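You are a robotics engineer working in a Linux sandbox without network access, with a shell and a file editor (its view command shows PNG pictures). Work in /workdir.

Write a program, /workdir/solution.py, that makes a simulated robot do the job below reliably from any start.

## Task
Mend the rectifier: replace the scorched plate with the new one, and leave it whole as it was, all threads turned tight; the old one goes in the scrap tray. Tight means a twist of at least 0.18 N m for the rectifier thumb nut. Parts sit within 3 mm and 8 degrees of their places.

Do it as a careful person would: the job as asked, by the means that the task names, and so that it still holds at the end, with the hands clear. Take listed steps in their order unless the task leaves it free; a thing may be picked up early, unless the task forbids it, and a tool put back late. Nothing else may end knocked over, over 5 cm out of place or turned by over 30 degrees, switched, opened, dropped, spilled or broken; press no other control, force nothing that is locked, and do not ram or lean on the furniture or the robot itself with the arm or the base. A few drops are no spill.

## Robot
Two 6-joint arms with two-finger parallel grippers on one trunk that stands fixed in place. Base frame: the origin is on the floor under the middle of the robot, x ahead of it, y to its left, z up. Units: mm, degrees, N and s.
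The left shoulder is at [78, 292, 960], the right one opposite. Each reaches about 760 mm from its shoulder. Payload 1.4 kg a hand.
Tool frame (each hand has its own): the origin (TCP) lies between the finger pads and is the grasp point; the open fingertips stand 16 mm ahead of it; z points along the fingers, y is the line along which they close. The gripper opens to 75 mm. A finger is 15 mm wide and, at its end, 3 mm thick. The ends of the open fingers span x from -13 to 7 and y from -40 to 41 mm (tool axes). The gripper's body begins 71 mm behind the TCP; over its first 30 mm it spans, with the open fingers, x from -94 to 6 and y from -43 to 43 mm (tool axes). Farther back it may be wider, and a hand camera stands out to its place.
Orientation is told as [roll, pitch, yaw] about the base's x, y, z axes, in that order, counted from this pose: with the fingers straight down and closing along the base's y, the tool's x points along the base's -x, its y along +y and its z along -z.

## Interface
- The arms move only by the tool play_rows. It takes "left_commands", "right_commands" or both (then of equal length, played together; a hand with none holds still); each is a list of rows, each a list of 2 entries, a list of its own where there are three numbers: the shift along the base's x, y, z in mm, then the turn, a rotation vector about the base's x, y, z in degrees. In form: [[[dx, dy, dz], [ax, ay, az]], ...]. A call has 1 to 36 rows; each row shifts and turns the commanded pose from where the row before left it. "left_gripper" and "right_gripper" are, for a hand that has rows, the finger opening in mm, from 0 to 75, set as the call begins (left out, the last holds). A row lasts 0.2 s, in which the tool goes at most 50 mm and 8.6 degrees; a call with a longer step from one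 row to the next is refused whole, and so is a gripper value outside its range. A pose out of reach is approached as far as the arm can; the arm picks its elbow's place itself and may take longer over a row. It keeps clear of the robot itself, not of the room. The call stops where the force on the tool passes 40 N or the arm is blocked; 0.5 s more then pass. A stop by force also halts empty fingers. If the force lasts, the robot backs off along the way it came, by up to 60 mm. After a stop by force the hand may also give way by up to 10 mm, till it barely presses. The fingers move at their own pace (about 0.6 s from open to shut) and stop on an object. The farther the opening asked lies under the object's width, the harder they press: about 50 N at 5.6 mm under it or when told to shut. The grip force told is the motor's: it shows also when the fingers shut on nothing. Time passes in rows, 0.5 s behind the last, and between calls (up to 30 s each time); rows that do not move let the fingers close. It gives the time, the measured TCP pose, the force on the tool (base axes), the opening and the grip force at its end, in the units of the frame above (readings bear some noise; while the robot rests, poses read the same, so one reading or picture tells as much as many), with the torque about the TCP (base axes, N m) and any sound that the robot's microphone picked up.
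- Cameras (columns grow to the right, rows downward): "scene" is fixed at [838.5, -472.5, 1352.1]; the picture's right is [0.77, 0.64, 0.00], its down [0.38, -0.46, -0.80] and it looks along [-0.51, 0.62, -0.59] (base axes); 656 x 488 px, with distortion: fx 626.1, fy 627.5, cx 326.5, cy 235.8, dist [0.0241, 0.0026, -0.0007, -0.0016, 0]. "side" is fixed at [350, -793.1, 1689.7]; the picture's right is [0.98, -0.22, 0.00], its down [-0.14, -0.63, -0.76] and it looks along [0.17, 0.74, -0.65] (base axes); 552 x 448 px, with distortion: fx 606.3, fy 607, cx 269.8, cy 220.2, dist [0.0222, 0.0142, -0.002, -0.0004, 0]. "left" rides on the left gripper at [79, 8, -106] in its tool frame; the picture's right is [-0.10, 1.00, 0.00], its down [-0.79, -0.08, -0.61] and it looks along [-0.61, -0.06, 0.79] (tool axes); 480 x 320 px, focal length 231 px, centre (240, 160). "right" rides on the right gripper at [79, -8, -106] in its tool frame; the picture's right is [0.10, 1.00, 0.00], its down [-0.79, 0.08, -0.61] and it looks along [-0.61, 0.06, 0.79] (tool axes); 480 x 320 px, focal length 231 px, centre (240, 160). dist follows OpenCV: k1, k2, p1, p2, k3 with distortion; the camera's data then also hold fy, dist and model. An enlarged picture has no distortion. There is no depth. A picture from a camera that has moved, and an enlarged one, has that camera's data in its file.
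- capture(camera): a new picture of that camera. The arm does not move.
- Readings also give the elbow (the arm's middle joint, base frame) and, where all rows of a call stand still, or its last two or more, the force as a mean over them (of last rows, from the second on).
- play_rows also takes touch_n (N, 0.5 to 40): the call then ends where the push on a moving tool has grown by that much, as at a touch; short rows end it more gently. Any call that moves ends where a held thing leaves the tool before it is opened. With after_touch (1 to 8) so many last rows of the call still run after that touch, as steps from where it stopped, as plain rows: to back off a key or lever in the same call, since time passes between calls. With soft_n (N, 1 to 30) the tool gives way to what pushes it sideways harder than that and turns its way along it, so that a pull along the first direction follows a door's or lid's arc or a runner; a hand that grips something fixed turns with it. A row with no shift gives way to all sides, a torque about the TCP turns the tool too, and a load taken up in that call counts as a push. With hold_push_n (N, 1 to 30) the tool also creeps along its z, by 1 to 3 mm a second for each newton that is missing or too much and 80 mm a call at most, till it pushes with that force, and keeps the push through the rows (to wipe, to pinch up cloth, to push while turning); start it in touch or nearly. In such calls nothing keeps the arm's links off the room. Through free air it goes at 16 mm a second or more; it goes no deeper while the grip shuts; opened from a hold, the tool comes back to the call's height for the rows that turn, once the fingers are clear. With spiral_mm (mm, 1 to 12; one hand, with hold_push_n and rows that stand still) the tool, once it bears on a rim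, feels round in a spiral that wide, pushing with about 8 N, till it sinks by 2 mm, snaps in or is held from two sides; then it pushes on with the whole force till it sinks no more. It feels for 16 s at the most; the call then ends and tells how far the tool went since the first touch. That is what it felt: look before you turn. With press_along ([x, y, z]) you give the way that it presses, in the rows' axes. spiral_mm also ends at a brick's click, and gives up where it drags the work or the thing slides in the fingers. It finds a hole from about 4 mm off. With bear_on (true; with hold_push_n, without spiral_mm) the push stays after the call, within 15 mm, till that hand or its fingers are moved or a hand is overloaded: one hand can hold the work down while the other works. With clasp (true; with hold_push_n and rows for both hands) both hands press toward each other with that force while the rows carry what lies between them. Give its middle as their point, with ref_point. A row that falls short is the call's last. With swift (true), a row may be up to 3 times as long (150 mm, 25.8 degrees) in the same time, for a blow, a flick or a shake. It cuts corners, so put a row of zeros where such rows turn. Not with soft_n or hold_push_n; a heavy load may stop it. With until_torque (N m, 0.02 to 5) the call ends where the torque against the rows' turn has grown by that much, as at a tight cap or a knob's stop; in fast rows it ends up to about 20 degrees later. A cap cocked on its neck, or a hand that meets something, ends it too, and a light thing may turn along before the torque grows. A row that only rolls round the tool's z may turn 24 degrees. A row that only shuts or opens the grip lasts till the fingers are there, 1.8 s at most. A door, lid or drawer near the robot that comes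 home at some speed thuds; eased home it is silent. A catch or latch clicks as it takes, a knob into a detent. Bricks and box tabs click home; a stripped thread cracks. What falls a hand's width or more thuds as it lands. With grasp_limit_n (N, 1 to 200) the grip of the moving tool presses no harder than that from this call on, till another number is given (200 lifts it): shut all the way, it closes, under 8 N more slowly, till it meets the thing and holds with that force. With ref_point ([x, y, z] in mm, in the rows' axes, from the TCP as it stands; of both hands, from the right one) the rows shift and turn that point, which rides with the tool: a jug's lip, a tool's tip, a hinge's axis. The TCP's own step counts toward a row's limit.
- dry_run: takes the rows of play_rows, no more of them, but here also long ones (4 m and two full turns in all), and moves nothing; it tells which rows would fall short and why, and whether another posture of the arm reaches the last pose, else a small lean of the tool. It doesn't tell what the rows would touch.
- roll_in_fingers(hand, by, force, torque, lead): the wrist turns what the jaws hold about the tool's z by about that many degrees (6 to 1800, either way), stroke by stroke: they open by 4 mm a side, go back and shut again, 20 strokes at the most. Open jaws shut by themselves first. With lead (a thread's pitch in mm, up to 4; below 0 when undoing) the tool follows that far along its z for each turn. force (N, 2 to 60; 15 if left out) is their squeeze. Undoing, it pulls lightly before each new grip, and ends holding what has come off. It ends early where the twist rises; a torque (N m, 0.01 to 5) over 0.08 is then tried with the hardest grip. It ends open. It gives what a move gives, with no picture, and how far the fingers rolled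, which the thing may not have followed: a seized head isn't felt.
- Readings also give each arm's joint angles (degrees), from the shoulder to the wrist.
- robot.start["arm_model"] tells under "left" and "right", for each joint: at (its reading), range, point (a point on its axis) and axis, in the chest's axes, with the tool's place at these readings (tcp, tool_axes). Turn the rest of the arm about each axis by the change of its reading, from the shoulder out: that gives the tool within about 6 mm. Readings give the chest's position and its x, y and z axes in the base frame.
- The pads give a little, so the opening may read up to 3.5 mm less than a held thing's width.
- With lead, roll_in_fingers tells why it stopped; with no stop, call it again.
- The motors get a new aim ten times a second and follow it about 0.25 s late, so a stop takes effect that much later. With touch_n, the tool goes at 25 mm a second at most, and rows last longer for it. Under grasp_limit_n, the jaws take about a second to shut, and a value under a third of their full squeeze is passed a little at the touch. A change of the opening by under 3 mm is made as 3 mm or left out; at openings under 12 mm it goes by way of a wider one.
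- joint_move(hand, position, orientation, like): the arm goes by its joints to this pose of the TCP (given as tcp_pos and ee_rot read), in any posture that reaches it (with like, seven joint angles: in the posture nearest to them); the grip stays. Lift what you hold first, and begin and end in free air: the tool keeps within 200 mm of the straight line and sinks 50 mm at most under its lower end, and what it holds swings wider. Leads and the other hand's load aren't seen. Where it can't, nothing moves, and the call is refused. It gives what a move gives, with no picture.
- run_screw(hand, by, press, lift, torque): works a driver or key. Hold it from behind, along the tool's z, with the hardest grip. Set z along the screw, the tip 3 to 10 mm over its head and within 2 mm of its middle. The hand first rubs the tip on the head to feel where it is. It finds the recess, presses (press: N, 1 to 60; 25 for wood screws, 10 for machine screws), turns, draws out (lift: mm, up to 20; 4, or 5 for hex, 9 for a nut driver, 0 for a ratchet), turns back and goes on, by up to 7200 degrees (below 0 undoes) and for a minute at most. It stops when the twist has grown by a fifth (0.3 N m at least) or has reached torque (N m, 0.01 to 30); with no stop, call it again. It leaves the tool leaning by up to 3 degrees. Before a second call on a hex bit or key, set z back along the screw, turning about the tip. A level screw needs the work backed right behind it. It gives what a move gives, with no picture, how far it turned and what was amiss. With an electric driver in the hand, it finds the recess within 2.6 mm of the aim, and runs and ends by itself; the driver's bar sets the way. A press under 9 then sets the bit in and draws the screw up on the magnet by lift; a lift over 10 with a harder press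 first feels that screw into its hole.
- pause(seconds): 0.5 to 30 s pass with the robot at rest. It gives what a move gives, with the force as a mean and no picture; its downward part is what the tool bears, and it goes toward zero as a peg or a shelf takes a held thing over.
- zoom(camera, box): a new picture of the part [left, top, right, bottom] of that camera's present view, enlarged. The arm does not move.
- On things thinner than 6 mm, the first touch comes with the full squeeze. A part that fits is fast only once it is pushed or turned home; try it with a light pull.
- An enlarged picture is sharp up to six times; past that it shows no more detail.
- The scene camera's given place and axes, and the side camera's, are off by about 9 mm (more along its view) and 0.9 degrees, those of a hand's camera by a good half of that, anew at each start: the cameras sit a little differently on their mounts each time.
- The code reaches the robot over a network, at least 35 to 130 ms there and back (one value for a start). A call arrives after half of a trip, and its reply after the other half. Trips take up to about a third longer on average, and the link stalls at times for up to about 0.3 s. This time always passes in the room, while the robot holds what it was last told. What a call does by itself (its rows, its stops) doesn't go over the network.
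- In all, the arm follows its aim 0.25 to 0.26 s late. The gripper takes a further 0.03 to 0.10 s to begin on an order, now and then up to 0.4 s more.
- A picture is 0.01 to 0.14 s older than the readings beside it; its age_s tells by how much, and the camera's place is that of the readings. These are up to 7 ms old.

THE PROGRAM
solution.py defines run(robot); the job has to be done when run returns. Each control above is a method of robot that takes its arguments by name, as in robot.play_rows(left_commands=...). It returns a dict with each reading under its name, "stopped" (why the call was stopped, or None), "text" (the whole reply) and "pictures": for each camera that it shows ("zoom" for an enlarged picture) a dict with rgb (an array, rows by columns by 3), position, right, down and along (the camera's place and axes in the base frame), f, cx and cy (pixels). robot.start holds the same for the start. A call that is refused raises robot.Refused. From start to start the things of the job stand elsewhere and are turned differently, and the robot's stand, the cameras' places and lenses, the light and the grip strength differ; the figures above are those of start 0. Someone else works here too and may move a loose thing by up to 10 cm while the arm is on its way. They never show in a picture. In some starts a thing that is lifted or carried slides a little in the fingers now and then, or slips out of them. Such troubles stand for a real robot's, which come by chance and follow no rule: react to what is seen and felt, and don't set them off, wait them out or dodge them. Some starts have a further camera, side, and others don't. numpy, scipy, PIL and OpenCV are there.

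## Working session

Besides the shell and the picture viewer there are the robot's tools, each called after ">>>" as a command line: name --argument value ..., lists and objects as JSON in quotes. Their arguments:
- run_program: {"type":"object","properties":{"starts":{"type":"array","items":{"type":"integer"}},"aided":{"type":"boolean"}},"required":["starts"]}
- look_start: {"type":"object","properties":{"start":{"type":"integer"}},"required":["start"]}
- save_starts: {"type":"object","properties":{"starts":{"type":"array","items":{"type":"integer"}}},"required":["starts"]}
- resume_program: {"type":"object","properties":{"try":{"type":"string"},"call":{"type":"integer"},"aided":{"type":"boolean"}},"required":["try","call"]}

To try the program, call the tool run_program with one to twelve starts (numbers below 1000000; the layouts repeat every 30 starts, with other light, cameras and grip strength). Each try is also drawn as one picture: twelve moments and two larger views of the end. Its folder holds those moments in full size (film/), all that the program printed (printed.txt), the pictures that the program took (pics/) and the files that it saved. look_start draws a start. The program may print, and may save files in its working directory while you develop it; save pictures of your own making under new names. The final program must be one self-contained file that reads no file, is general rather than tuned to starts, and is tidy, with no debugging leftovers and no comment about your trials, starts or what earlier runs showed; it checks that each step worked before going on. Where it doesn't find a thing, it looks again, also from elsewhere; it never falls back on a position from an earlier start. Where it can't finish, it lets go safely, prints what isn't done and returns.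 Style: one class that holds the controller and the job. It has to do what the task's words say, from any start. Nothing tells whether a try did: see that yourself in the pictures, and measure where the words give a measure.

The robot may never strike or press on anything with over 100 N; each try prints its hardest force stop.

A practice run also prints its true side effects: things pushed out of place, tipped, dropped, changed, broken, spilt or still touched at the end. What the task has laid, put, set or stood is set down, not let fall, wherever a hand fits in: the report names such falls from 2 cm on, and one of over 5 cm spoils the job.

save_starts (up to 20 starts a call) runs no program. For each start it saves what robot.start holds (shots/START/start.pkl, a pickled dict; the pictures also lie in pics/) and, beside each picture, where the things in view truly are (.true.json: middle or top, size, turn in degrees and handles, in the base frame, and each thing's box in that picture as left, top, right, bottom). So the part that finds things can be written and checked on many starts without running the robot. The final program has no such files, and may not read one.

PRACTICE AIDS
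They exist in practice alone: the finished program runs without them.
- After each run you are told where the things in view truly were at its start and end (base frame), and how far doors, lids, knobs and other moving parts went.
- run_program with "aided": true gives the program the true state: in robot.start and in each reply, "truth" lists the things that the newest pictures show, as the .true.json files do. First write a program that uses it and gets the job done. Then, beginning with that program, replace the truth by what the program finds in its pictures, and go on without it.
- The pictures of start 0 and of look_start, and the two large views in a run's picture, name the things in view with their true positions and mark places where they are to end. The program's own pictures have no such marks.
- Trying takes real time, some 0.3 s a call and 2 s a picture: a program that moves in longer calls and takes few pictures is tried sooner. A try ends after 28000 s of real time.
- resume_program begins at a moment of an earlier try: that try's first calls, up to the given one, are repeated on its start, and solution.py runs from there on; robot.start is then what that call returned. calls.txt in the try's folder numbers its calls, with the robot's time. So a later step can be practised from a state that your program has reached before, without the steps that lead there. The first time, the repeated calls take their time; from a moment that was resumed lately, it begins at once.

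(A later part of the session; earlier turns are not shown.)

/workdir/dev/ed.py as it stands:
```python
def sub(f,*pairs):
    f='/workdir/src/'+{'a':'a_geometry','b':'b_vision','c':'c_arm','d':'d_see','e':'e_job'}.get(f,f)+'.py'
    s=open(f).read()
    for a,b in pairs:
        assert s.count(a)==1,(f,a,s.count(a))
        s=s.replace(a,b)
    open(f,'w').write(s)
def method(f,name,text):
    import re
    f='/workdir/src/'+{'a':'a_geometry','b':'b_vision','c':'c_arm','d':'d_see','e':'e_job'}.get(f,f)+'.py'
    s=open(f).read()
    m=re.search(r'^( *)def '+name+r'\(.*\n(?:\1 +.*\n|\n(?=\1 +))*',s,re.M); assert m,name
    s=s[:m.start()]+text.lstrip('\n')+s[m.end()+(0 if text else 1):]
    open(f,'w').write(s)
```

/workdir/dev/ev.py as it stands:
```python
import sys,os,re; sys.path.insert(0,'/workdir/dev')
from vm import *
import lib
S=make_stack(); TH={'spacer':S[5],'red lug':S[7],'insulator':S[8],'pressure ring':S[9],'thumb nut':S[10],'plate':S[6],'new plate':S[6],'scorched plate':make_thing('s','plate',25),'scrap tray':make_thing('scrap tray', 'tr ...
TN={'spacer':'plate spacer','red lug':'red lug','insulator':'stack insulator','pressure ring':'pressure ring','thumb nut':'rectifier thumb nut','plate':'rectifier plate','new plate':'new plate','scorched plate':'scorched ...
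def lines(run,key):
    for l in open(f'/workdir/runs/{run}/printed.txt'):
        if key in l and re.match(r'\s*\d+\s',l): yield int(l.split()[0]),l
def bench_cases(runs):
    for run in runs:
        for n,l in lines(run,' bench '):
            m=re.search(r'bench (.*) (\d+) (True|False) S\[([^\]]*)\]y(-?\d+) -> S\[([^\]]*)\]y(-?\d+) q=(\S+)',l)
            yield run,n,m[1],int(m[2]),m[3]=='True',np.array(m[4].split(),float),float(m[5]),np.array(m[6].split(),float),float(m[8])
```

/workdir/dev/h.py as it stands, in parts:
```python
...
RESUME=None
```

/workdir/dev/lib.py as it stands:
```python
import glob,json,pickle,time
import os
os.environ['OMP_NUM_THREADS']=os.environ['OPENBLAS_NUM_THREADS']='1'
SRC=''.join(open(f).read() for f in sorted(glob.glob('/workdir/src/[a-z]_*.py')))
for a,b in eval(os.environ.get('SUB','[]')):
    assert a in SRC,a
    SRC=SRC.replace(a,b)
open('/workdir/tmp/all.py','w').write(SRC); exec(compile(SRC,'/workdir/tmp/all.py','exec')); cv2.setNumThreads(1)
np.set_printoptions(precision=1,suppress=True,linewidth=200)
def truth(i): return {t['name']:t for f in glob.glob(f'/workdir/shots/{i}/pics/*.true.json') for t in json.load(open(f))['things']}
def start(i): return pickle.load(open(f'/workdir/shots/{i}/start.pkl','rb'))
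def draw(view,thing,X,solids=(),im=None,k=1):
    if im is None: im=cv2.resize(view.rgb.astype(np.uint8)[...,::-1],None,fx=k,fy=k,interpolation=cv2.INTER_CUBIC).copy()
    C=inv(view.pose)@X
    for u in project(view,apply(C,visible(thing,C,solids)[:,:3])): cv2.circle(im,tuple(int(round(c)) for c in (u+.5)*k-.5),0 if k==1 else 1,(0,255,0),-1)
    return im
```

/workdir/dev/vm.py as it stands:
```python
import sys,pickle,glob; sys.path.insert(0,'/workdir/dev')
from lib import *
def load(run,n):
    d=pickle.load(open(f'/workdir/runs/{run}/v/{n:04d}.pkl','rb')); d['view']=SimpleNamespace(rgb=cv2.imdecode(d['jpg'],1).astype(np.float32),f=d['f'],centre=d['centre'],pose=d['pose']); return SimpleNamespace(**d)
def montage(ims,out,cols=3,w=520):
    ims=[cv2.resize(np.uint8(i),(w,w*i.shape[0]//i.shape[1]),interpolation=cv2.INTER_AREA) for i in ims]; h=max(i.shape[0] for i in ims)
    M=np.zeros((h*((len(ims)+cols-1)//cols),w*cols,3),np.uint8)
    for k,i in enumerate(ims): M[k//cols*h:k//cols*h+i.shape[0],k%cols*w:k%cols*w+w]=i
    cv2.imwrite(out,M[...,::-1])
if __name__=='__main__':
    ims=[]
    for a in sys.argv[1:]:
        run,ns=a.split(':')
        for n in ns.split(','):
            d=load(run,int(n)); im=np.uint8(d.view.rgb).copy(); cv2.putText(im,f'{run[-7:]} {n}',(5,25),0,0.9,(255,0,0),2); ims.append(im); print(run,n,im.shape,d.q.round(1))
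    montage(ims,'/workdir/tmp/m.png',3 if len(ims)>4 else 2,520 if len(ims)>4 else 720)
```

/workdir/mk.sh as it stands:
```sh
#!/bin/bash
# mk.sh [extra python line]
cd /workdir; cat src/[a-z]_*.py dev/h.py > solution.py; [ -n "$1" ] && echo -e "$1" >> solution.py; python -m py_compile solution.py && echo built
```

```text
start 43: the program ran to its end; ended at 468 s after 231 calls; force stops 0; side effects: none; picture: runs/024_start43/film.png
truly, at the start (base frame, mm): black lug middle [468.0, 199.0, 776.0], turned -45.0 degrees; rectifier plate middle [477.0, 209.0, 784.0], turned -45.0 degrees; rectifier plate middle [477.0, 209.0, 800.0], turned -45.0 degrees; new plate middle [368.0, 311.0, 760.0], turned -45.0 degrees; rectifier plate middle [477.0, 209.0, 832.0], turned -45.0 degrees; red lug middle [468.0, 199.0, 840.0], turned -45.0 degrees; stack insulator middle [477.0, 209.0, 848.0], turned -45.0 degrees; pressure ring middle [477.0, 209.0, 856.0], turned -45.0 degrees; rectifier thumb nut middle [477.0, 209.0, 867.0], turned -45.0 degrees; scorched plate middle [477.0, 209.0, 816.0], turned -45.0 degrees; scrap top [593.0, 79.0, 744.0], turned -31.0 degrees; plate rest middle [368.0, 311.0, 751.0], turned -45.0 degrees; vacuum tube middle [407.0, 456.0, 785.0], turned -45.0 degrees; vacuum tube middle [442.0, 421.0, 787.0], turned -45.0 degrees; vacuum tube middle [477.0, 385.0, 789.0], turned -45.0 degrees; vacuum tube middle [513.0, 350.0, 785.0], turned -45.0 degrees
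truly, at the end (base frame, mm): black lug middle [468.0, 199.0, 776.0], turned -44.0 degrees; rectifier plate middle [477.0, 208.0, 784.0], turned -44.0 degrees; rectifier plate middle [477.0, 208.0, 800.0], turned -44.0 degrees; plate spacer middle [477.0, 208.0, 808.0], turned -44.0 degrees; new plate middle [368.0, 311.0, 760.0], turned -45.0 degrees; plate spacer middle [342.0, 164.0, 744.0], turned -145.0 degrees; rectifier plate middle [305.0, 251.0, 744.0], turned -45.0 degrees; red lug middle [450.0, 103.0, 744.0], turned -44.0 degrees; stack insulator middle [420.0, 124.0, 744.0], turned -45.0 degrees; pressure ring middle [353.0, 214.0, 744.0], turned -44.0 degrees; rectifier thumb nut middle [391.0, 146.0, 747.0], turned -104.0 degrees; scorched plate middle [579.0, 77.0, 748.0], turned -22.0 degrees; scrap top [593.0, 79.0, 744.0], turned -31.0 degrees; rectifier block middle [477.0, 209.0, 809.0], turned -45.0 degrees; vacuum tube middle [548.0, 315.0, 787.0], turned -45.0 degrees; vacuum tube middle [513.0, 350.0, 785.0], turned -45.0 degrees
truly, parts that move: winder spindle turns from 0 (shut) to 360 (open) degrees: 0 at the start, 0 to 0 on the way, 0 at the end; counter reset key slides from 0 (shut) to 2 (open) mm: -0 at the start, -0 to -0 on the way, -0 at the end; winder crank turns from 0 (shut) to 360 (open) degrees: 0 at the start, 0 to 0 on the way, 0 at the end
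nnot get at it') tip S[ -2.9   0.9 155. ]y0 gap 71.8 F [0.1, -0.2, -0.7] T -0.04
 225  459.0     XX pick_up scorched plate RuntimeError('the hand cannot get at it') tip S[ -2.9   0.9 155. ]y0 gap 71.8 F [0.1, -0.2, -0.7] T -0.04
scorched plate: the hand cannot get at it
 225  459.0     recover scorched plate
 228  463.4     pick_up scorched plate
 228  463.4       XX way_to_grip scorched plate RuntimeError('the hand cannot get at it') tip S[ -2.2   0.8 155.3]y0 gap 71.8 F [1.0, 0.1, 0.3] T -0.02
 228  463.4     XX pick_up scorched plate RuntimeError('the hand cannot get at it') tip S[ -2.2   0.8 155.3]y0 gap 71.8 F [1.0, 0.1, 0.3] T -0.02
scorched plate: the hand cannot get at it
 228  463.4     recover scorched plate
 231  468.4     pick_up scorched plate
 231  468.4       XX way_to_grip scorched plate RuntimeError('the hand cannot get at it') tip S[ -3.    0.3 158. ]y0 gap 71.8 F [0.7, 0.2, 0.4] T -0.01
 231  468.4     XX pick_up scorched plate RuntimeError('the hand cannot get at it') tip S[ -3.    0.3 158. ]y0 gap 71.8 F [0.7, 0.2, 0.4] T -0.01
scorched plate: the hand cannot get at it
 231  468.4   XX bring scorched plate scrap RuntimeError('the scorched plate could not be brought to its place') tip S[ -3.    0.3 158. ]y0 gap 71.8 F [0.7, 0.2, 0.4] T -0.01
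 231  468.4 XX scrap_old_plate  RuntimeError('the scorched plate could not be brought to its place') tip S[ -3.    0.3 158. ]y0 gap 71.8 F [0.7, 0.2, 0.4] T -0.01
Stopped: the scorched plate could not be brought to its place. Not done: scrap old plate, fit new plate, put together, screw on, withdraw
 231  468.4 END

start 46: the program ran to its end; ended at 349 s after 183 calls; force stops 0; side effects: sr plus is still touched; picture: runs/024_start46/film.png
truly, at the start (base frame, mm): black lug middle [397.0, 58.0, 776.0], turned -45.0 degrees; rectifier plate middle [407.0, 67.0, 784.0], turned -45.0 degrees; plate spacer middle [407.0, 67.0, 792.0], turned -45.0 degrees; rectifier plate middle [407.0, 67.0, 800.0], turned -45.0 degrees; plate spacer middle [407.0, 67.0, 808.0], turned -45.0 degrees; new plate middle [297.0, 170.0, 760.0], turned -45.0 degrees; plate spacer middle [407.0, 67.0, 824.0], turned -45.0 degrees; rectifier plate middle [407.0, 67.0, 832.0], turned -45.0 degrees; red lug middle [397.0, 58.0, 840.0], turned -45.0 degrees; stack insulator middle [407.0, 67.0, 848.0], turned -45.0 degrees; pressure ring middle [407.0, 67.0, 856.0], turned -45.0 degrees; rectifier thumb nut middle [407.0, 67.0, 867.0], turned -45.0 degrees; scorched plate middle [407.0, 67.0, 816.0], turned -45.0 degrees; scrap top [474.0, -119.0, 744.0], turned -29.0 degrees; plate rest middle [297.0, 170.0, 751.0], turned -45.0 degrees; vacuum tube middle [406.0, 244.0, 789.0], turned -45.0 degrees
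truly, at the end (base frame, mm): black lug middle [397.0, 58.0, 776.0], turned -45.0 degrees; rectifier plate middle [407.0, 67.0, 784.0], turned -45.0 degrees; plate spacer middle [407.0, 67.0, 792.0], turned -45.0 degrees; rectifier plate middle [407.0, 67.0, 799.0], turned -45.0 degrees; plate spacer middle [407.0, 67.0, 807.0], turned -45.0 degrees; new plate middle [297.0, 170.0, 760.0], turned -45.0 degrees; plate spacer middle [407.0, 67.0, 823.0], turned -45.0 degrees; rectifier plate middle [407.0, 67.0, 831.0], turned -45.0 degrees; red lug middle [338.0, -7.0, 868.0], turned -44.0 degrees; stack insulator middle [393.0, -42.0, 744.0], turned -45.0 degrees; pressure ring middle [291.0, 77.0, 744.0], turned -45.0 degrees; rectifier thumb nut middle [328.0, 4.0, 747.0], turned -85.0 degrees; scorched plate middle [407.0, 67.0, 815.0], turned -45.0 degrees; scrap top [474.0, -119.0, 744.0], turned -29.0 degrees; rectifier block middle [406.0, 67.0, 809.0], turned -45.0 degrees; plate rest middle [297.0, 170.0, 751.0], turned -45.0 degrees
177  344.8       park red lug
 177  344.8         free_spot 16 37.5
 179  346.8         < free_spot  -> S[  36. -136.    0.]y0 
 180  346.8         load [ 0.3  0.  -0.4] [0. 0. 0.] q=0.34
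 180  346.8       XX park red lug RuntimeError('the red lug has shifted in the fingers') tip S[   1.9 -102.4  128.2]y0 gap 48.0 F [1.1, 0.2, -1.4] T 0.03
 180  346.8     XX recover red lug RuntimeError('the red lug has shifted in the fingers') tip S[   1.9 -102.4  128.2]y0 gap 48.0 F [1.1, 0.2, -1.4] T 0.03
red lug: the red lug has shifted in the fingers
 180  346.8     recover red lug
 180  346.8       park red lug
 180  346.8         free_spot 16 37.5
 182  348.8         < free_spot  -> S[  36. -136.    0.]y0 
 183  348.8         load [ 0.3  0.  -0.4] [0. 0. 0.] q=0.34
 183  348.8       XX park red lug RuntimeError('the red lug has shifted in the fingers') tip S[   1.3 -102.9  128.1]y-0 gap 48.0 F [0.0, 1.1, 0.0] T 0.01
 183  348.8     XX recover red lug RuntimeError('the red lug has shifted in the fingers') tip S[   1.3 -102.9  128.1]y-0 gap 48.0 F [0.0, 1.1, 0.0] T 0.01
red lug: the red lug has shifted in the fingers
 183  348.8   XX bring red lug park RuntimeError('the red lug could not be brought to its place') tip S[   1.3 -102.9  128.1]y-0 gap 48.0 F [0.0, 1.1, 0.0] T 0.01
 183  348.8 XX take_apart  RuntimeError('the red lug could not be brought to its place') tip S[   1.3 -102.9  128.1]y-0 gap 48.0 F [0.0, 1.1, 0.0] T 0.01
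Stopped: the red lug could not be brought to its place. Not done: take apart, scrap old plate, fit new plate, put together, screw on, withdraw
 183  348.8 END

start 56: the program ran to its end; ended at 969 s after 460 calls; force stops 0; side effects: none; picture: runs/024_start56/film.png
truly, at the start (base frame, mm): black lug middle [468.0, 128.0, 776.0], turned -45.0 degrees; rectifier plate middle [477.0, 138.0, 784.0], turned -45.0 degrees; plate spacer middle [477.0, 138.0, 792.0], turned -45.0 degrees; rectifier plate middle [477.0, 138.0, 800.0], turned -45.0 degrees; plate spacer middle [477.0, 138.0, 808.0], turned -45.0 degrees; new plate middle [368.0, 240.0, 760.0], turned -45.0 degrees; plate spacer middle [477.0, 138.0, 824.0], turned -45.0 degrees; rectifier plate middle [477.0, 138.0, 832.0], turned -45.0 degrees; red lug middle [468.0, 128.0, 840.0], turned -45.0 degrees; stack insulator middle [477.0, 138.0, 848.0], turned -45.0 degrees; pressure ring middle [477.0, 138.0, 856.0], turned -45.0 degrees; rectifier thumb nut middle [477.0, 138.0, 867.0], turned -45.0 degrees; scorched plate middle [477.0, 138.0, 816.0], turned -45.0 degrees; scrap top [544.0, -14.0, 744.0], turned -51.0 degrees; vacuum tube middle [407.0, 385.0, 785.0], turned -45.0 degrees; vacuum tube middle [442.0, 350.0, 787.0], turned -45.0 degrees
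truly, at the end (base frame, mm): black lug middle [465.0, 128.0, 776.0], turned -49.0 degrees; rectifier plate middle [475.0, 136.0, 784.0], turned -49.0 degrees; plate spacer middle [475.0, 136.0, 792.0], turned -49.0 degrees; rectifier plate middle [475.0, 136.0, 800.0], turned -49.0 degrees; plate spacer middle [475.0, 136.0, 808.0], turned -49.0 degrees; new plate middle [475.0, 136.0, 816.0], turned -49.0 degrees; plate spacer middle [475.0, 137.0, 824.0], turned -50.0 degrees; rectifier plate middle [475.0, 136.0, 832.0], turned -50.0 degrees; red lug middle [465.0, 128.0, 840.0], turned -50.0 degrees; stack insulator middle [476.0, 136.0, 848.0], turned -50.0 degrees; pressure ring middle [476.0, 136.0, 856.0], turned -51.0 degrees; rectifier thumb nut middle [476.0, 136.0, 867.0], turned -85.0 degrees; scorched plate middle [523.0, -9.0, 748.0], turned -43.0 degrees; scrap top [544.0, -14.0, 744.0], turned -51.0 degrees; plate rest middle [368.0, 242.0, 751.0], turned -45.0 degrees; rectifier block middle [476.0, 136.0, 809.0], turned -50.0 degrees
umb nut -> S[  0.    0.  120.9]y-0 
 441  928.2   tighten 120.9 43.8 -86.2
 443  932.3     twist 0.03 aim 66.5 is 67.1 tip S[ -1.7  -1.8 125.8]y67 gap 24.3 F [1.8, -0.6, 2.2] T 0.03
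 444  934.3     twist 0.06 aim 44.5 is 45.2 tip S[ -2.7  -1.2 125.7]y45 gap 24.3 F [-0.6, -0.1, 1.2] T 0.06
 445  936.3     twist 0.05 aim 22.5 is 23.0 tip S[ -3.4  -0.  125.6]y23 gap 24.3 F [-0.9, 0.1, 2.2] T 0.05
 446  938.3     twist 0.03 aim 0.5 is 1.3 tip S[ -3.4   0.7 125.4]y1 gap 24.3 F [-0.9, 0.0, 0.8] T 0.03
 447  940.3     twist 0.21 aim -21.5 is -19.9 tip S[ -3.6   3.1 125.1]y-20 gap 24.3 F [-0.8, 0.4, -0.4] T 0.21
 448  941.9     twist 0.09 aim -21.5 is -20.3 tip S[ -3.4   3.2 124.7]y-20 gap 24.3 F [-1.7, 0.2, 4.6] T 0.08
 449  943.9     twist 0.32 aim -41.5 is -38.9 tip S[ -2.7   3.6 124.7]y-39 gap 24.3 F [0.5, 0.4, 4.9] T 0.32
 450  945.3   < tighten  -> False 
 451  948.9   tighten 120.6 43.8 -86.2
 453  951.9     twist 0.35 aim 66.5 is 69.0 tip S[ -0.4  -2.8 125. ]y69 gap 24.3 F [1.6, -0.7, 2.8] T 0.35
 454  953.5     twist 0.26 aim 66.5 is 68.0 tip S[ -0.4  -2.5 124.1]y68 gap 24.3 F [-1.2, -1.0, 6.6] T 0.26
 455  955.1     twist 0.44 aim 60.5 is 63.4 tip S[ -1.   -2.2 124.4]y63 gap 24.0 F [0.4, -0.3, 5.6] T 0.44
 456  956.5   < tighten  -> True 
 457  957.5   < release 44 -> None tip S[ -2.8  -3.1 125.3]y63 gap 44.2 F [-1.9, -0.2, -0.6] T -0.01
 457  957.5 withdraw 
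 459  961.8   stack [481.6 133.  740. ] d [-0.1  0.3 -0. ] fix [ 0.1 -0.1 -0.2] yaw -44.7 (-1, 0, 1) q=0.83
 459  961.8   < see_on_stud view red lug -> S[ 0.   0.  98.5]y-6 
The rectifier is mended.
 460  968.9 END
```

```bash
cd /workdir; sed -i "s/print('\\\\n'\*900)/print('='*1600)/" dev/h.py; grep -n "END" dev/h.py
for s in 38 42 34 41 46; do echo == $s; grep -e ' load ' -e 'grasp' -e '!!' -e 'False' runs/024_start$s/printed.txt | grep -v -e comes_off -e ' 100 False' | cut -c1-150 | awk '/load/{if($0~/q=0.[34]/){n++; if(n>1) next}}1' | tail -4; done; for s in 32 39 43; do echo == $s;  grep -m3 -B6 XX runs/024_start$s/printed.txt | cut -c1-170|head -9; done
```

```text
101:    P('END'); print('='*1600)
== 38
 142  313.0       < grasp insulator S[  0.    0.  103.5]y0 -> None tip S[ -5.   -0.1 105.5]y0 gap 22.7 F [1.4, 0.0, 0.6] T -0.02
 146  319.1       load [0.7 0.1 1.2] [ 0.6  1.4 -0. ] q=0.72
 159  346.7       < grasp red lug S[ 0.   0.  95.5]y3 -> None tip S[ -2.7 -13.8  97.8]y3 gap 48.2 F [0.0, -0.3, -0.5] T -0.01
 163  353.2       load [-0.6  0.  -0.3] [0. 0. 0.] q=0.46
== 42
 281  590.6       < grasp spacer S[ -39.4 -152.1    0. ]y0 -> None tip S[ -42.8 -152.7    2.1]y0 gap 14.7 F [-0.5, -0.4, 0.2] T 0.02
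 284  595.2       load [-0.7 -0.1  1.1] [-0.   0.5  0. ] q=0.73
 302  632.2       < grasp plate S[-160.1  -96.8    0.2]y-0 -> None tip S[-151.1  -95.6    2.1]y-0 gap 48.8 F [-1.8, 1.5, 1.5] T -0.01
 305  636.9       load [-13.    0.   -0.4] [0. 0. 0.] q=0.33
== 34
 237  508.2       < grasp spacer S[  -6.5 -144.1    0.3]y0 -> None tip S[ -10.5 -143.9    4.2]y0 gap 14.7 F [0.5, -0.5, 0.1] T 0.03
 240  512.5       load [-0.9 -0.2 -0.4] [-0.6  0.1 -0. ] q=0.70
 257  547.6       < grasp plate S[-124.5 -130.1    0.1]y-0 -> None tip S[-116.2 -129.1    3.4]y-0 gap 48.8 F [-0.9, 0.9, 1.2] T -0.04
 268  567.2         load [-12.3   0.   -1.8] [0. 0. 0.] q=0.35
== 41
 121  281.1       < grasp insulator S[  0.    0.  103.5]y-0 -> None tip S[ -4.6   0.3 105.3]y0 gap 22.9 F [-1.7, 0.1, 0.4] T 0.02
 125  287.5       load [ 0.3 -0.1  0.6] [0.3 0.9 0. ] q=0.76
 135  307.6       < grasp red lug S[ 0.   0.  95.5]y-0 -> None tip S[ -4.6 -12.7  97.1]y-0 gap 48.2 F [-2.1, -0.1, 0.2] T -0.01
 139  313.9       load [0.5 0.  0.4] [0. 0. 0.] q=0.42
== 46
 147  302.6       < grasp insulator S[  0.    0.  103.5]y0 -> None tip S[ -4.6  -0.6 105.6]y-0 gap 22.7 F [0.1, -1.0, 0.6] T 0.0
 151  308.7       load [-0.3 -0.2  1.4] [-0.4  1.  -0. ] q=0.76
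 161  330.0       < grasp red lug S[ 0.   0.  95.5]y0 -> None tip S[ -4.2 -13.9  97.9]y0 gap 48.0 F [-0.3, 0.8, 0.9] T 0.02
 165  336.3       load [ 0.3  0.  -0.4] [0. 0. 0.] q=0.37
== 32
 225  461.3   bring spacer put_on
 225  461.3     pick_up spacer
 225  461.3       < way_to_grip spacer -> S[ 85.7 -80.9  -0. ]y0 
 227  470.4       bench spacer 25 False S[ 85.7 -80.9  -0. ]y0 -> S[ 71.2 -77.5  -7.8]y-0 q=0.23
 227  470.4       find spacer (([505.6  60.1 739.4],10))
 229  474.3         bench spacer 100 True S[117.4 -80.1   0. ]y30 -> S[93.6  9.5 -3.7]y30 q=0.64
 229  474.3       XX way_to_grip spacer RuntimeError('the hand cannot get at it') tip S[ -46.5 -178.3  156.2]y30 gap 37.8 F [-0.1, -0.3, -1.4] T -0.04
 229  474.3     XX pick_up spacer RuntimeError('the hand cannot get at it') tip S[ -46.5 -178.3  156.2]y30 gap 37.8 F [-0.1, -0.3, -1.4] T -0.04
spacer: the hand cannot get at it
== 39
 165  365.1       stack [513.1 167.8 739.6] d [-0.2  0.  -0.2] fix [ 0.  -0.   0.4] yaw -45.6 None q=0.90
 168  372.0       < settle S[-4.   0.  82.3]y-0 1.5 -> None tip S[-4.7  0.2 82.7]y0 gap 37.7 F [-1.1, -0.5, 0.0] T 0.06
 169  373.0       < grasp spacer S[ 0.   0.  79.5]y-0 -> None tip S[-4.7  0.2 82.7]y0 gap 14.8 F [-0.1, -0.2, 0.9] T -0.02
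 170  376.6       < lift_off  -> None tip S[ -6.4  -0.7 143.1]y-0 gap 14.8 F [-1.1, 0.4, -1.4] T 0.01
 170  376.6     park spacer
 170  376.6       free_spot 13 21.0
 172  380.4       XX free_spot 13 21.0 RuntimeError('there is no room on the bench') tip S[-155.1  -57.8  125.4]y-0 gap 14.8 F [1.7, -0.1, -0.7] T -0.01
 172  380.4     XX park spacer RuntimeError('there is no room on the bench') tip S[-155.1  -57.8  125.4]y-0 gap 14.8 F [1.7, -0.1, -0.7] T -0.01
spacer: there is no room on the bench
== 43
 167  364.0       < lift_off  -> None tip S[ -4.6   1.3 147.9]y0 gap 14.8 F [-0.7, 0.5, -1.5] T -0.01
 167  364.0     park spacer
 167  364.0       free_spot 13 21.0
 169  367.4       < free_spot  -> S[ -60. -128.    0.]y0 
 170  367.4       load [ 1.4 -0.1  1.3] [ 0.1  0.7 -0. ] q=0.69
 171  370.9       !! play_rows stopped in row 12 (left hand): the held thing left the tool; the commanded pose is now the measured one []
 171  370.9     XX park spacer RuntimeError('stopped in row 12 (left hand): the held thing left the tool; the commanded pose is now the measured one') tip S[ -72.3 -130.5
--
 206  428.7       < place_in_tray  -> S[160.4 -26.   21.4]y23 
```

```bash
cd /workdir; ls; wc -l src/*; cat src/a_geometry.py src/b_vision.py
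```

```text
__pycache__
dev
mk.sh
mont.py
pics
runs
shots
solution.py
src
start0
summ.py
summ.txt
tmp
  151 src/a_geometry.py
  181 src/b_vision.py
  206 src/c_arm.py
  212 src/d_see.py
  360 src/e_job.py
 1110 total
"""Replace the scorched plate of a rectifier stack, with the left arm and its hand camera."""
from itertools import product
from types import SimpleNamespace

import cv2
import numpy as np
from scipy.ndimage import maximum_filter1d
from scipy.spatial.transform import Rotation

JOINTS = [0, 1, 3, 4, 5, 6]
FRICTION = np.array([0.35, 1.2, 0.8, 0.7, 0.8, 0.7])
RUN_UP = np.array([0.4, -0.7, 1.2, -0.7, 0.9, 0.8])
LEAN = 20.0
DOWN = np.diag([-1.0, 1.0, -1.0])
MOUNT, OFFSET, SAG, TOOL, STUD = slice(0, 6), slice(6, 12), slice(12, 18), slice(18, 21), slice(21, 24)
BLUE, RED = (-1, 0, 1), (1, -1, 0)
SIDES = np.array([[1., 0, 0], [0, 1, 0], [-1, 0, 0], [0, -1, 0]])
BENCH = 740.0
STUD_TIP = 137.0
HOVER = 155.0
PRESS = 12.0
TWIST = 0.33


def rot(v):
    return cv2.Rodrigues(np.array(v, float))[0]


def rotvec(R):
    return Rotation.from_matrix(R).as_rotvec()


def frame(R=None, p=(0, 0, 0)):
    T = np.eye(4)
    T[:3, 3] = p
    if R is not None:
        T[:3, :3] = R
    return T


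def inv(T):
    return frame(T[:3, :3].T, -T[:3, :3].T @ T[:3, 3])


def apply(T, points):
    return np.asarray(points, float) @ T[:3, :3].T + T[:3, 3]


def nudge(x):
    return frame(rot(x[3:]), x[:3])


def twist(T):
    return np.r_[T[:3, 3], rotvec(T[:3, :3])]


def shift(x=0.0, y=0.0, z=0.0):
    return frame(p=(x, y, z))


def level(p, yaw):
    return frame(rot([0, 0, np.radians(yaw)]), p)


def pitch(angle):
    return frame(rot([0, np.radians(angle), 0]))


def roll(angle):
    return frame(rot([np.radians(angle), 0, 0]))


def spins(period, droop=0.0):
    """Turns in small steps through one period of a thing's symmetry."""
    return [level((0, 0, 0), turn) @ roll(droop) for turn in np.arange(0, period or 1, 7.5)]


def heading(T):
    return np.degrees(np.arctan2(T[1, 0] - T[0, 1], T[0, 0] + T[1, 1]))


def wrap(angle, period=360.0):
    return (angle + period / 2) % period - period / 2


def between(A, B, t):
    R = rot(t * rotvec(B[:3, :3] @ A[:3, :3].T)) @ A[:3, :3]
    return frame(R, A[:3, 3] + t * (B[:3, 3] - A[:3, 3]))


def eased(n):
    """n fractions that rise to 1, gently at both ends."""
    speed = np.minimum(np.minimum(np.arange(1, n + 1), np.arange(n, 0, -1)), 3.0)
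    return np.cumsum(speed) / speed.sum()


def read_tool(reply):
    R = Rotation.from_euler('xyz', reply['left_ee_rot'], degrees=True).as_matrix()
    return frame(R @ DOWN, reply['left_tcp_pos'])


def told_pose(picture):
    axes = np.array([picture['right'], picture['down'], picture['along']]).T
    return frame(Rotation.from_matrix(axes).as_matrix(), picture['position'])


def leg(A, B, pace=30.0):
    """Poses from A to B, at most pace mm and 6 degrees apart."""
    d = twist(inv(A) @ B)
    n = 2 + int(max(np.linalg.norm(d[:3]) / pace, np.degrees(np.linalg.norm(d[3:])) / 6))
    return [between(A, B, t) for t in eased(n)]


# The frame between the fingertips, level when the hand leans forward by LEAN, and points on the hand in it.
TIP = frame((rot([0, -np.radians(LEAN), 0]) @ DOWN).T, (5.7, 0, 15))
HAND = apply(inv(TIP), [
    *product((-94, -69, -44, -19, 6), (-55, -28, 0, 28, 55), (-71,)),
    *[(x, y, z) for y in (-17, 8, 33) for x, z in ((30, -100), (62, -118), (79, -106), (96, -93), (110, -111))],
    *[(x, y, z) for y in (-40, -20, 0, 20, 40) for x, z in ((6, 16), (-7, 16), (-29, -13), (-50, -42), (6, -28))]])


def make_view(picture, pose):
    return SimpleNamespace(rgb=picture['rgb'].astype(np.float32), f=picture['f'], pose=pose,
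                           centre=np.array([picture['cx'], picture['cy']]) - 0.5)


def project(view, points):
    return view.centre + view.f * points[..., :2] / np.maximum(points[..., 2:], 1.0)


def in_picture(view, uv, margin=2):
    size = np.array(view.rgb.shape[1::-1])
    return np.all((uv > margin) & (uv < size - 1 - margin), axis=-1)


def sample(image, uv):
    return cv2.remap(image, uv.astype(np.float32), None, cv2.INTER_LINEAR, borderMode=cv2.BORDER_REPLICATE)


def hidden(points, eye, solids):
    out = np.zeros(len(points), bool)
    ray = eye - points
    for (x, y), half, low, high in solids:
        for z in np.linspace(low, high, 2 + int((high - low) / 1.5)):
            t = (z - points[:, 2]) / ray[:, 2]
            d = points[:, :2] + t[:, None] * ray[:, :2] - (x, y)
            inside = np.hypot(*d.T) < half if np.isscalar(half) else np.all(abs(d) < half, axis=1)
            out |= inside & (t > 2e-3)
    return out


def circle(radius, z, eye=None):
    """Edge points as rows of place, outward normal and weight; with an eye, only those facing it."""
    angles = np.linspace(0, 2 * np.pi, int(5 * radius) + 12, endpoint=False)
    n = np.c_[np.cos(angles), np.sin(angles), 0 * angles]
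    rows = np.c_[radius * n + [0, 0, z], n, np.ones(len(n))]
    return rows if eye is None else rows[n @ eye > radius + 0.15 * np.hypot(*eye[:2])]


def line(middle, normal, half, weight=1.0):
    along = np.cross([0, 0, 1], normal)
    return np.array([np.r_[middle + u * along, normal, weight] for u in np.linspace(-half, half, 45)[::1 + 2 * (half < 9)]])


def outline(thing, eye):
    """The edges that a thing shows to an eye, both in the thing's own frame."""
    if thing.shape == 'tray':
        return np.vstack([line(n * 54 + [0, 0, 1], n, 44) if eye @ n > 55 else line(n * 54.5 + [0, 0, 19], n, 44)
                          for n in SIDES])
    if thing.shape == 'plate':
        edges = [line(n * 25 + [0, 0, 3], n, 22, 0.1) if eye @ n > 25 else line(n * 25 + [0, 0, 5], n, 22) for n in SIDES]
        edges += [line(n * 20 + [0, 0, 5], -n, 17) for n in SIDES] if thing.tint else [circle(10.6, 8), circle(5.2, 8)]
        return np.vstack(edges)
    edges = [circle(thing.radius - thing.bevel, thing.height), circle(thing.hole, thing.height),
             circle(thing.radius, max(0.4, thing.height - 9.7), eye)]
    if thing.shape == 'lug':
        for n in SIDES[::2]:
            edges += [line(n * 4.7 + [0, -31, 7.7], n, 5), line(n * 3.4 + [0, -17.5, 5.4], n, 5)]
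    return np.vstack(edges)


def visible(thing, X, solids):
    eye = inv(X)[:3, 3]
    edges = outline(thing, eye)
    return edges[~hidden(edges[:, :3], eye, solids)]


def contrast(rgb, tint):
    image = rgb @ np.float32(tint) if tint else 100 * np.log(rgb + 12)
    return np.atleast_3d(cv2.GaussianBlur(image, (0, 0), 0.8))


def top_view(view, X, z, half, step):
    """The level plane at height z of the frame X, as if seen from straight above."""
    grid = step * np.arange(-int(half / step), int(half / step) + 1)
    x, y = np.meshgrid(grid, grid)
    uv = project(view, apply(inv(view.pose) @ X, np.stack([x, y, 0 * x + z], -1)))
    return sample(view.rgb, uv), in_picture(view, uv), np.stack([x, y], -1)


def search(view, thing, X, half, turns=(np.eye(4),), solids=(), avoid=()):
    """The best match of the thing's edges within half mm of the pose X: its score and its pose."""
    eye = apply(inv(X), view.pose[:3, 3])
    step = max(thing.span / 45, np.linalg.norm(eye) / view.f)
    rim = int(1.5 * thing.span / step) + 3
    rgb, seen, grid = top_view(view, X, thing.height, half + (rim + 1.5) * step, step)
    image = contrast(rgb, thing.tint)
    slope = np.gradient(image, axis=1) + 1j * np.gradient(image, axis=0)
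    power = 1 if thing.tint else 2
    field = (slope ** power).sum(2) / ((abs(slope) ** power).sum(2) + (3.0 if thing.tint else 1.5) ** power) * seen
    field = np.float32(np.dstack([field.real, field.imag]))
    grid = grid[rim:-rim, rim:-rim]
    free = np.ones(grid.shape[:2], bool)
    for point, radius in avoid:
        free &= np.linalg.norm(grid - apply(inv(X), point)[:2], axis=-1) > radius
    best = (-1.0, X)
    outlines = [visible(thing, inv(view.pose) @ X @ spin, solids) for spin in turns]
    for spin, edges in zip(turns, outlines):
        points, normals = apply(spin, edges[:, :3]), apply(spin, edges[:, 3:6]) @ [1, 1j, 0]
        flat = eye + (points - eye) * ((thing.height - eye[2]) / (points[:, 2:] - eye[2]))
        column, row = np.clip(np.round(flat[:, :2] / step).astype(int) + rim, 0, 2 * rim).T
        pattern = np.zeros((2 * rim + 1,) * 2, complex)
        np.add.at(pattern, (row, column), (-normals) ** power / max(map(len, outlines)))
        scores = free * cv2.matchTemplate(field, np.float32(np.dstack([pattern.real, pattern.imag])), cv2.TM_CCORR)
        if scores.max() > best[0]:
            best = (scores.max(), X @ shift(*grid.reshape(-1, 2)[scores.argmax()]) @ spin)
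    return best


def fit(view, thing, X, spread, solids=()):
    """Refine the pose X on the edges nearby: the share of edges met, the pose and its information matrix."""
    image = contrast(view.rgb, thing.tint)
    bias, noise = (0.3, 0.8) if thing.tint else (0.0, 1.5)
    X = X0 = inv(view.pose) @ X
    H = belief = np.diag(1 / np.array(spread, float) ** 2)
    for reach in (8, 6, 4, 3, 2.5, 2.5):
        edges = visible(thing, X, solids)
        points, normals, weight = edges[:, :3], edges[:, 3:6], edges[:, 6]
        uv = project(view, apply(X, points))
        tangent = project(view, apply(X, points + 0.1 * np.cross([0, 0, 1], normals))) - uv
        n = np.c_[-tangent[:, 1], tangent[:, 0]] / (np.linalg.norm(tangent, axis=1)[:, None] + 1e-9)
        steps = np.arange(-reach - 1.5, reach + 1.6, 0.5)
        profile = np.atleast_3d(sample(image, uv[:, None] + steps[:, None] * n[:, None]))
        slope = profile[:, :-4] - profile[:, 4:]
        slope = slope[..., 0] if thing.tint else np.linalg.norm(slope, axis=2)
        k, i = slope[:, 1:-1].argmax(1) + 1, np.arange(len(points))
        a, b, c = slope[i, k - 1], slope[i, k], slope[i, k + 1]
        good = (b > (11 if thing.tint else 4.5)) & (b >= a) & (b >= c) & in_picture(view, uv, 4)
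        found = uv + (steps[k + 2] + 0.25 * (a - c) / np.minimum(a - 2 * b + c, -1e-6) + bias)[:, None] * n
        for _ in range(4):
            C = apply(X, points)
            r = np.sum((found - project(view, C)) * n, axis=1)
            g = np.c_[n, -np.sum(n * C[:, :2], axis=1) / C[:, 2]] * (view.f / C[:, 2:]) @ X[:3, :3]
            J = np.hstack([g, np.cross(points, g)])
            w = weight * good / (1 + (4 * r / reach / noise) ** 2) ** 2 / noise ** 2
            H = J.T @ (w[:, None] * J) + belief
            X = X @ nudge(np.linalg.solve(H, J.T @ (w * r) - belief @ twist(inv(X0) @ X)))
    met = good & (abs(r) < max(1.2, 0.35 * view.f / X[2, 3]))
    return weight[met].sum() / weight.sum(), view.pose @ X, H


def locate(view, thing, X, half, spread, lifts=(0,), turns=None, solids=(), avoid=()):
    """Search round X, also along the line of sight, and refine the best match: its quality, pose and information."""
    turns = turns or spins(thing.period)
    ray = view.pose[:3, 3] - X[:3, 3]
    matches = [search(view, thing, shift(*ray * lift / ray[2]) @ X, half, turns, solids, avoid) for lift in lifts]
    position, height, tilt, yaw = (*spread, 0.1)[:4]
    spread = (position, position, height, tilt, tilt, yaw if thing.period else 1e-3)
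    share, X, H = fit(view, thing, max(matches, key=lambda match: match[0])[1], spread, solids)
    return (share + search(view, thing, X, 0, solids=solids)[0]) / 2, X, H


def bare_bench(view, X):
    """Points on a grid round X: their places, whether they show smooth bench top, and whether they show at all."""
    rgb, seen, grid = top_view(view, X, 0, 280, 2.0)
    slope = np.hypot(*np.gradient(contrast(rgb, None), axis=(0, 1))).max(2)
    smooth = cv2.erode(np.uint8((slope < 4) & seen), np.ones((5, 5)))
    labels = cv2.connectedComponents(smooth)[1]
    bench = np.bincount(labels[(smooth > 0) & (np.linalg.norm(grid, axis=-1) < 170)], minlength=1).argmax()
    return grid, (labels == bench) & (smooth > 0), seen


def finger_apex(view, guess, px):
    grey = cv2.GaussianBlur(view.rgb.mean(2), (0, 0), 0.7)
    u, v = np.meshgrid(np.arange(-14, 14, 0.07), np.arange(-14, 10, 0.07))
    uv = guess + px * np.stack([u, v], -1)
    patch = sample(grey, uv)
    dark = patch < (np.percentile(patch, 1) + np.median(patch[:len(patch) // 3])) / 2
    _, labels, stats, _ = cv2.connectedComponentsWithStats(dark.astype(np.uint8))
    if len(stats) < 2:
        return guess
    finger = uv[labels == 1 + stats[1:, cv2.CC_STAT_AREA].argmax()]
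    top = finger[:, 1].min()
    return np.array([finger[finger[:, 1] < top + 1.5 * px, 0].mean(), top])


def make_thing(name, shape, radius, foot=0.0, height=8.0, hole=5.2, grip=2.0, tint=None, bevel=0.4):
    """A thing's sizes; foot is the height of its seat above the bench, grip that of the fingertips on it."""
    lug = shape == 'lug'
    return SimpleNamespace(name=name, shape=shape, radius=radius, foot=foot, height=height, hole=hole, tint=tint,
                           bevel=bevel,
                           width=49 if lug else 2 * radius, span=30 if lug else radius, place=None, moved=False,
                           opening=min(2 * radius + 22 + 27 * lug, 75), grip=shift(-4, -13.5 * lug, grip),
                           period={'ring': 0, 'lug': 360}.get(shape, 90))


def make_stack():
    plates = [make_thing('plate', 'plate', 25, foot, grip=1.5, tint=BLUE) for foot in (40, 56, 72, 88)]
    spacers = [make_thing('spacer', 'ring', 8, foot, hole=5.8, grip=2.8) for foot in (48, 64, 80)]
    return sorted(plates + spacers, key=lambda part: part.foot) + [
        make_thing('red lug', 'lug', 11, 96), make_thing('insulator', 'ring', 12, 104, bevel=0.1),
        make_thing('pressure ring', 'ring', 14, 112), make_thing('thumb nut', 'ring', 12.7, 120, 14, 3.65, 5.0)]


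def covering(stack, thing):
    """What may hide the edges of a part on the stud: the stud, the parts above it and a plate's own hub."""
    solids = [((0, 0), 4.3, 8, STUD_TIP - thing.foot)] + [((0, 0), 11.5, 4, 7.5)] * (thing.shape == 'plate')
    for part in stack:
        low = part.foot - thing.foot
        if low > 0:
            solids.append(((0, 0), 11.5 if part.shape == 'plate' else part.radius + 0.5, low, low + part.height))
        if low > 0 and part.shape == 'lug':
            solids += [((0, -20), (4, 12), low + 2, low + 6), ((0, -32), (6, 7), low, low + 8)]
    return solids


def colour_share(view, X, points, tint, least):
    """The share of these points of the frame X that show the tint."""
    rgb = sample(view.rgb, project(view, apply(inv(view.pose) @ X, [points])))[0]
    return np.mean(rgb @ tint > least * (rgb.mean(1) + 10))
```

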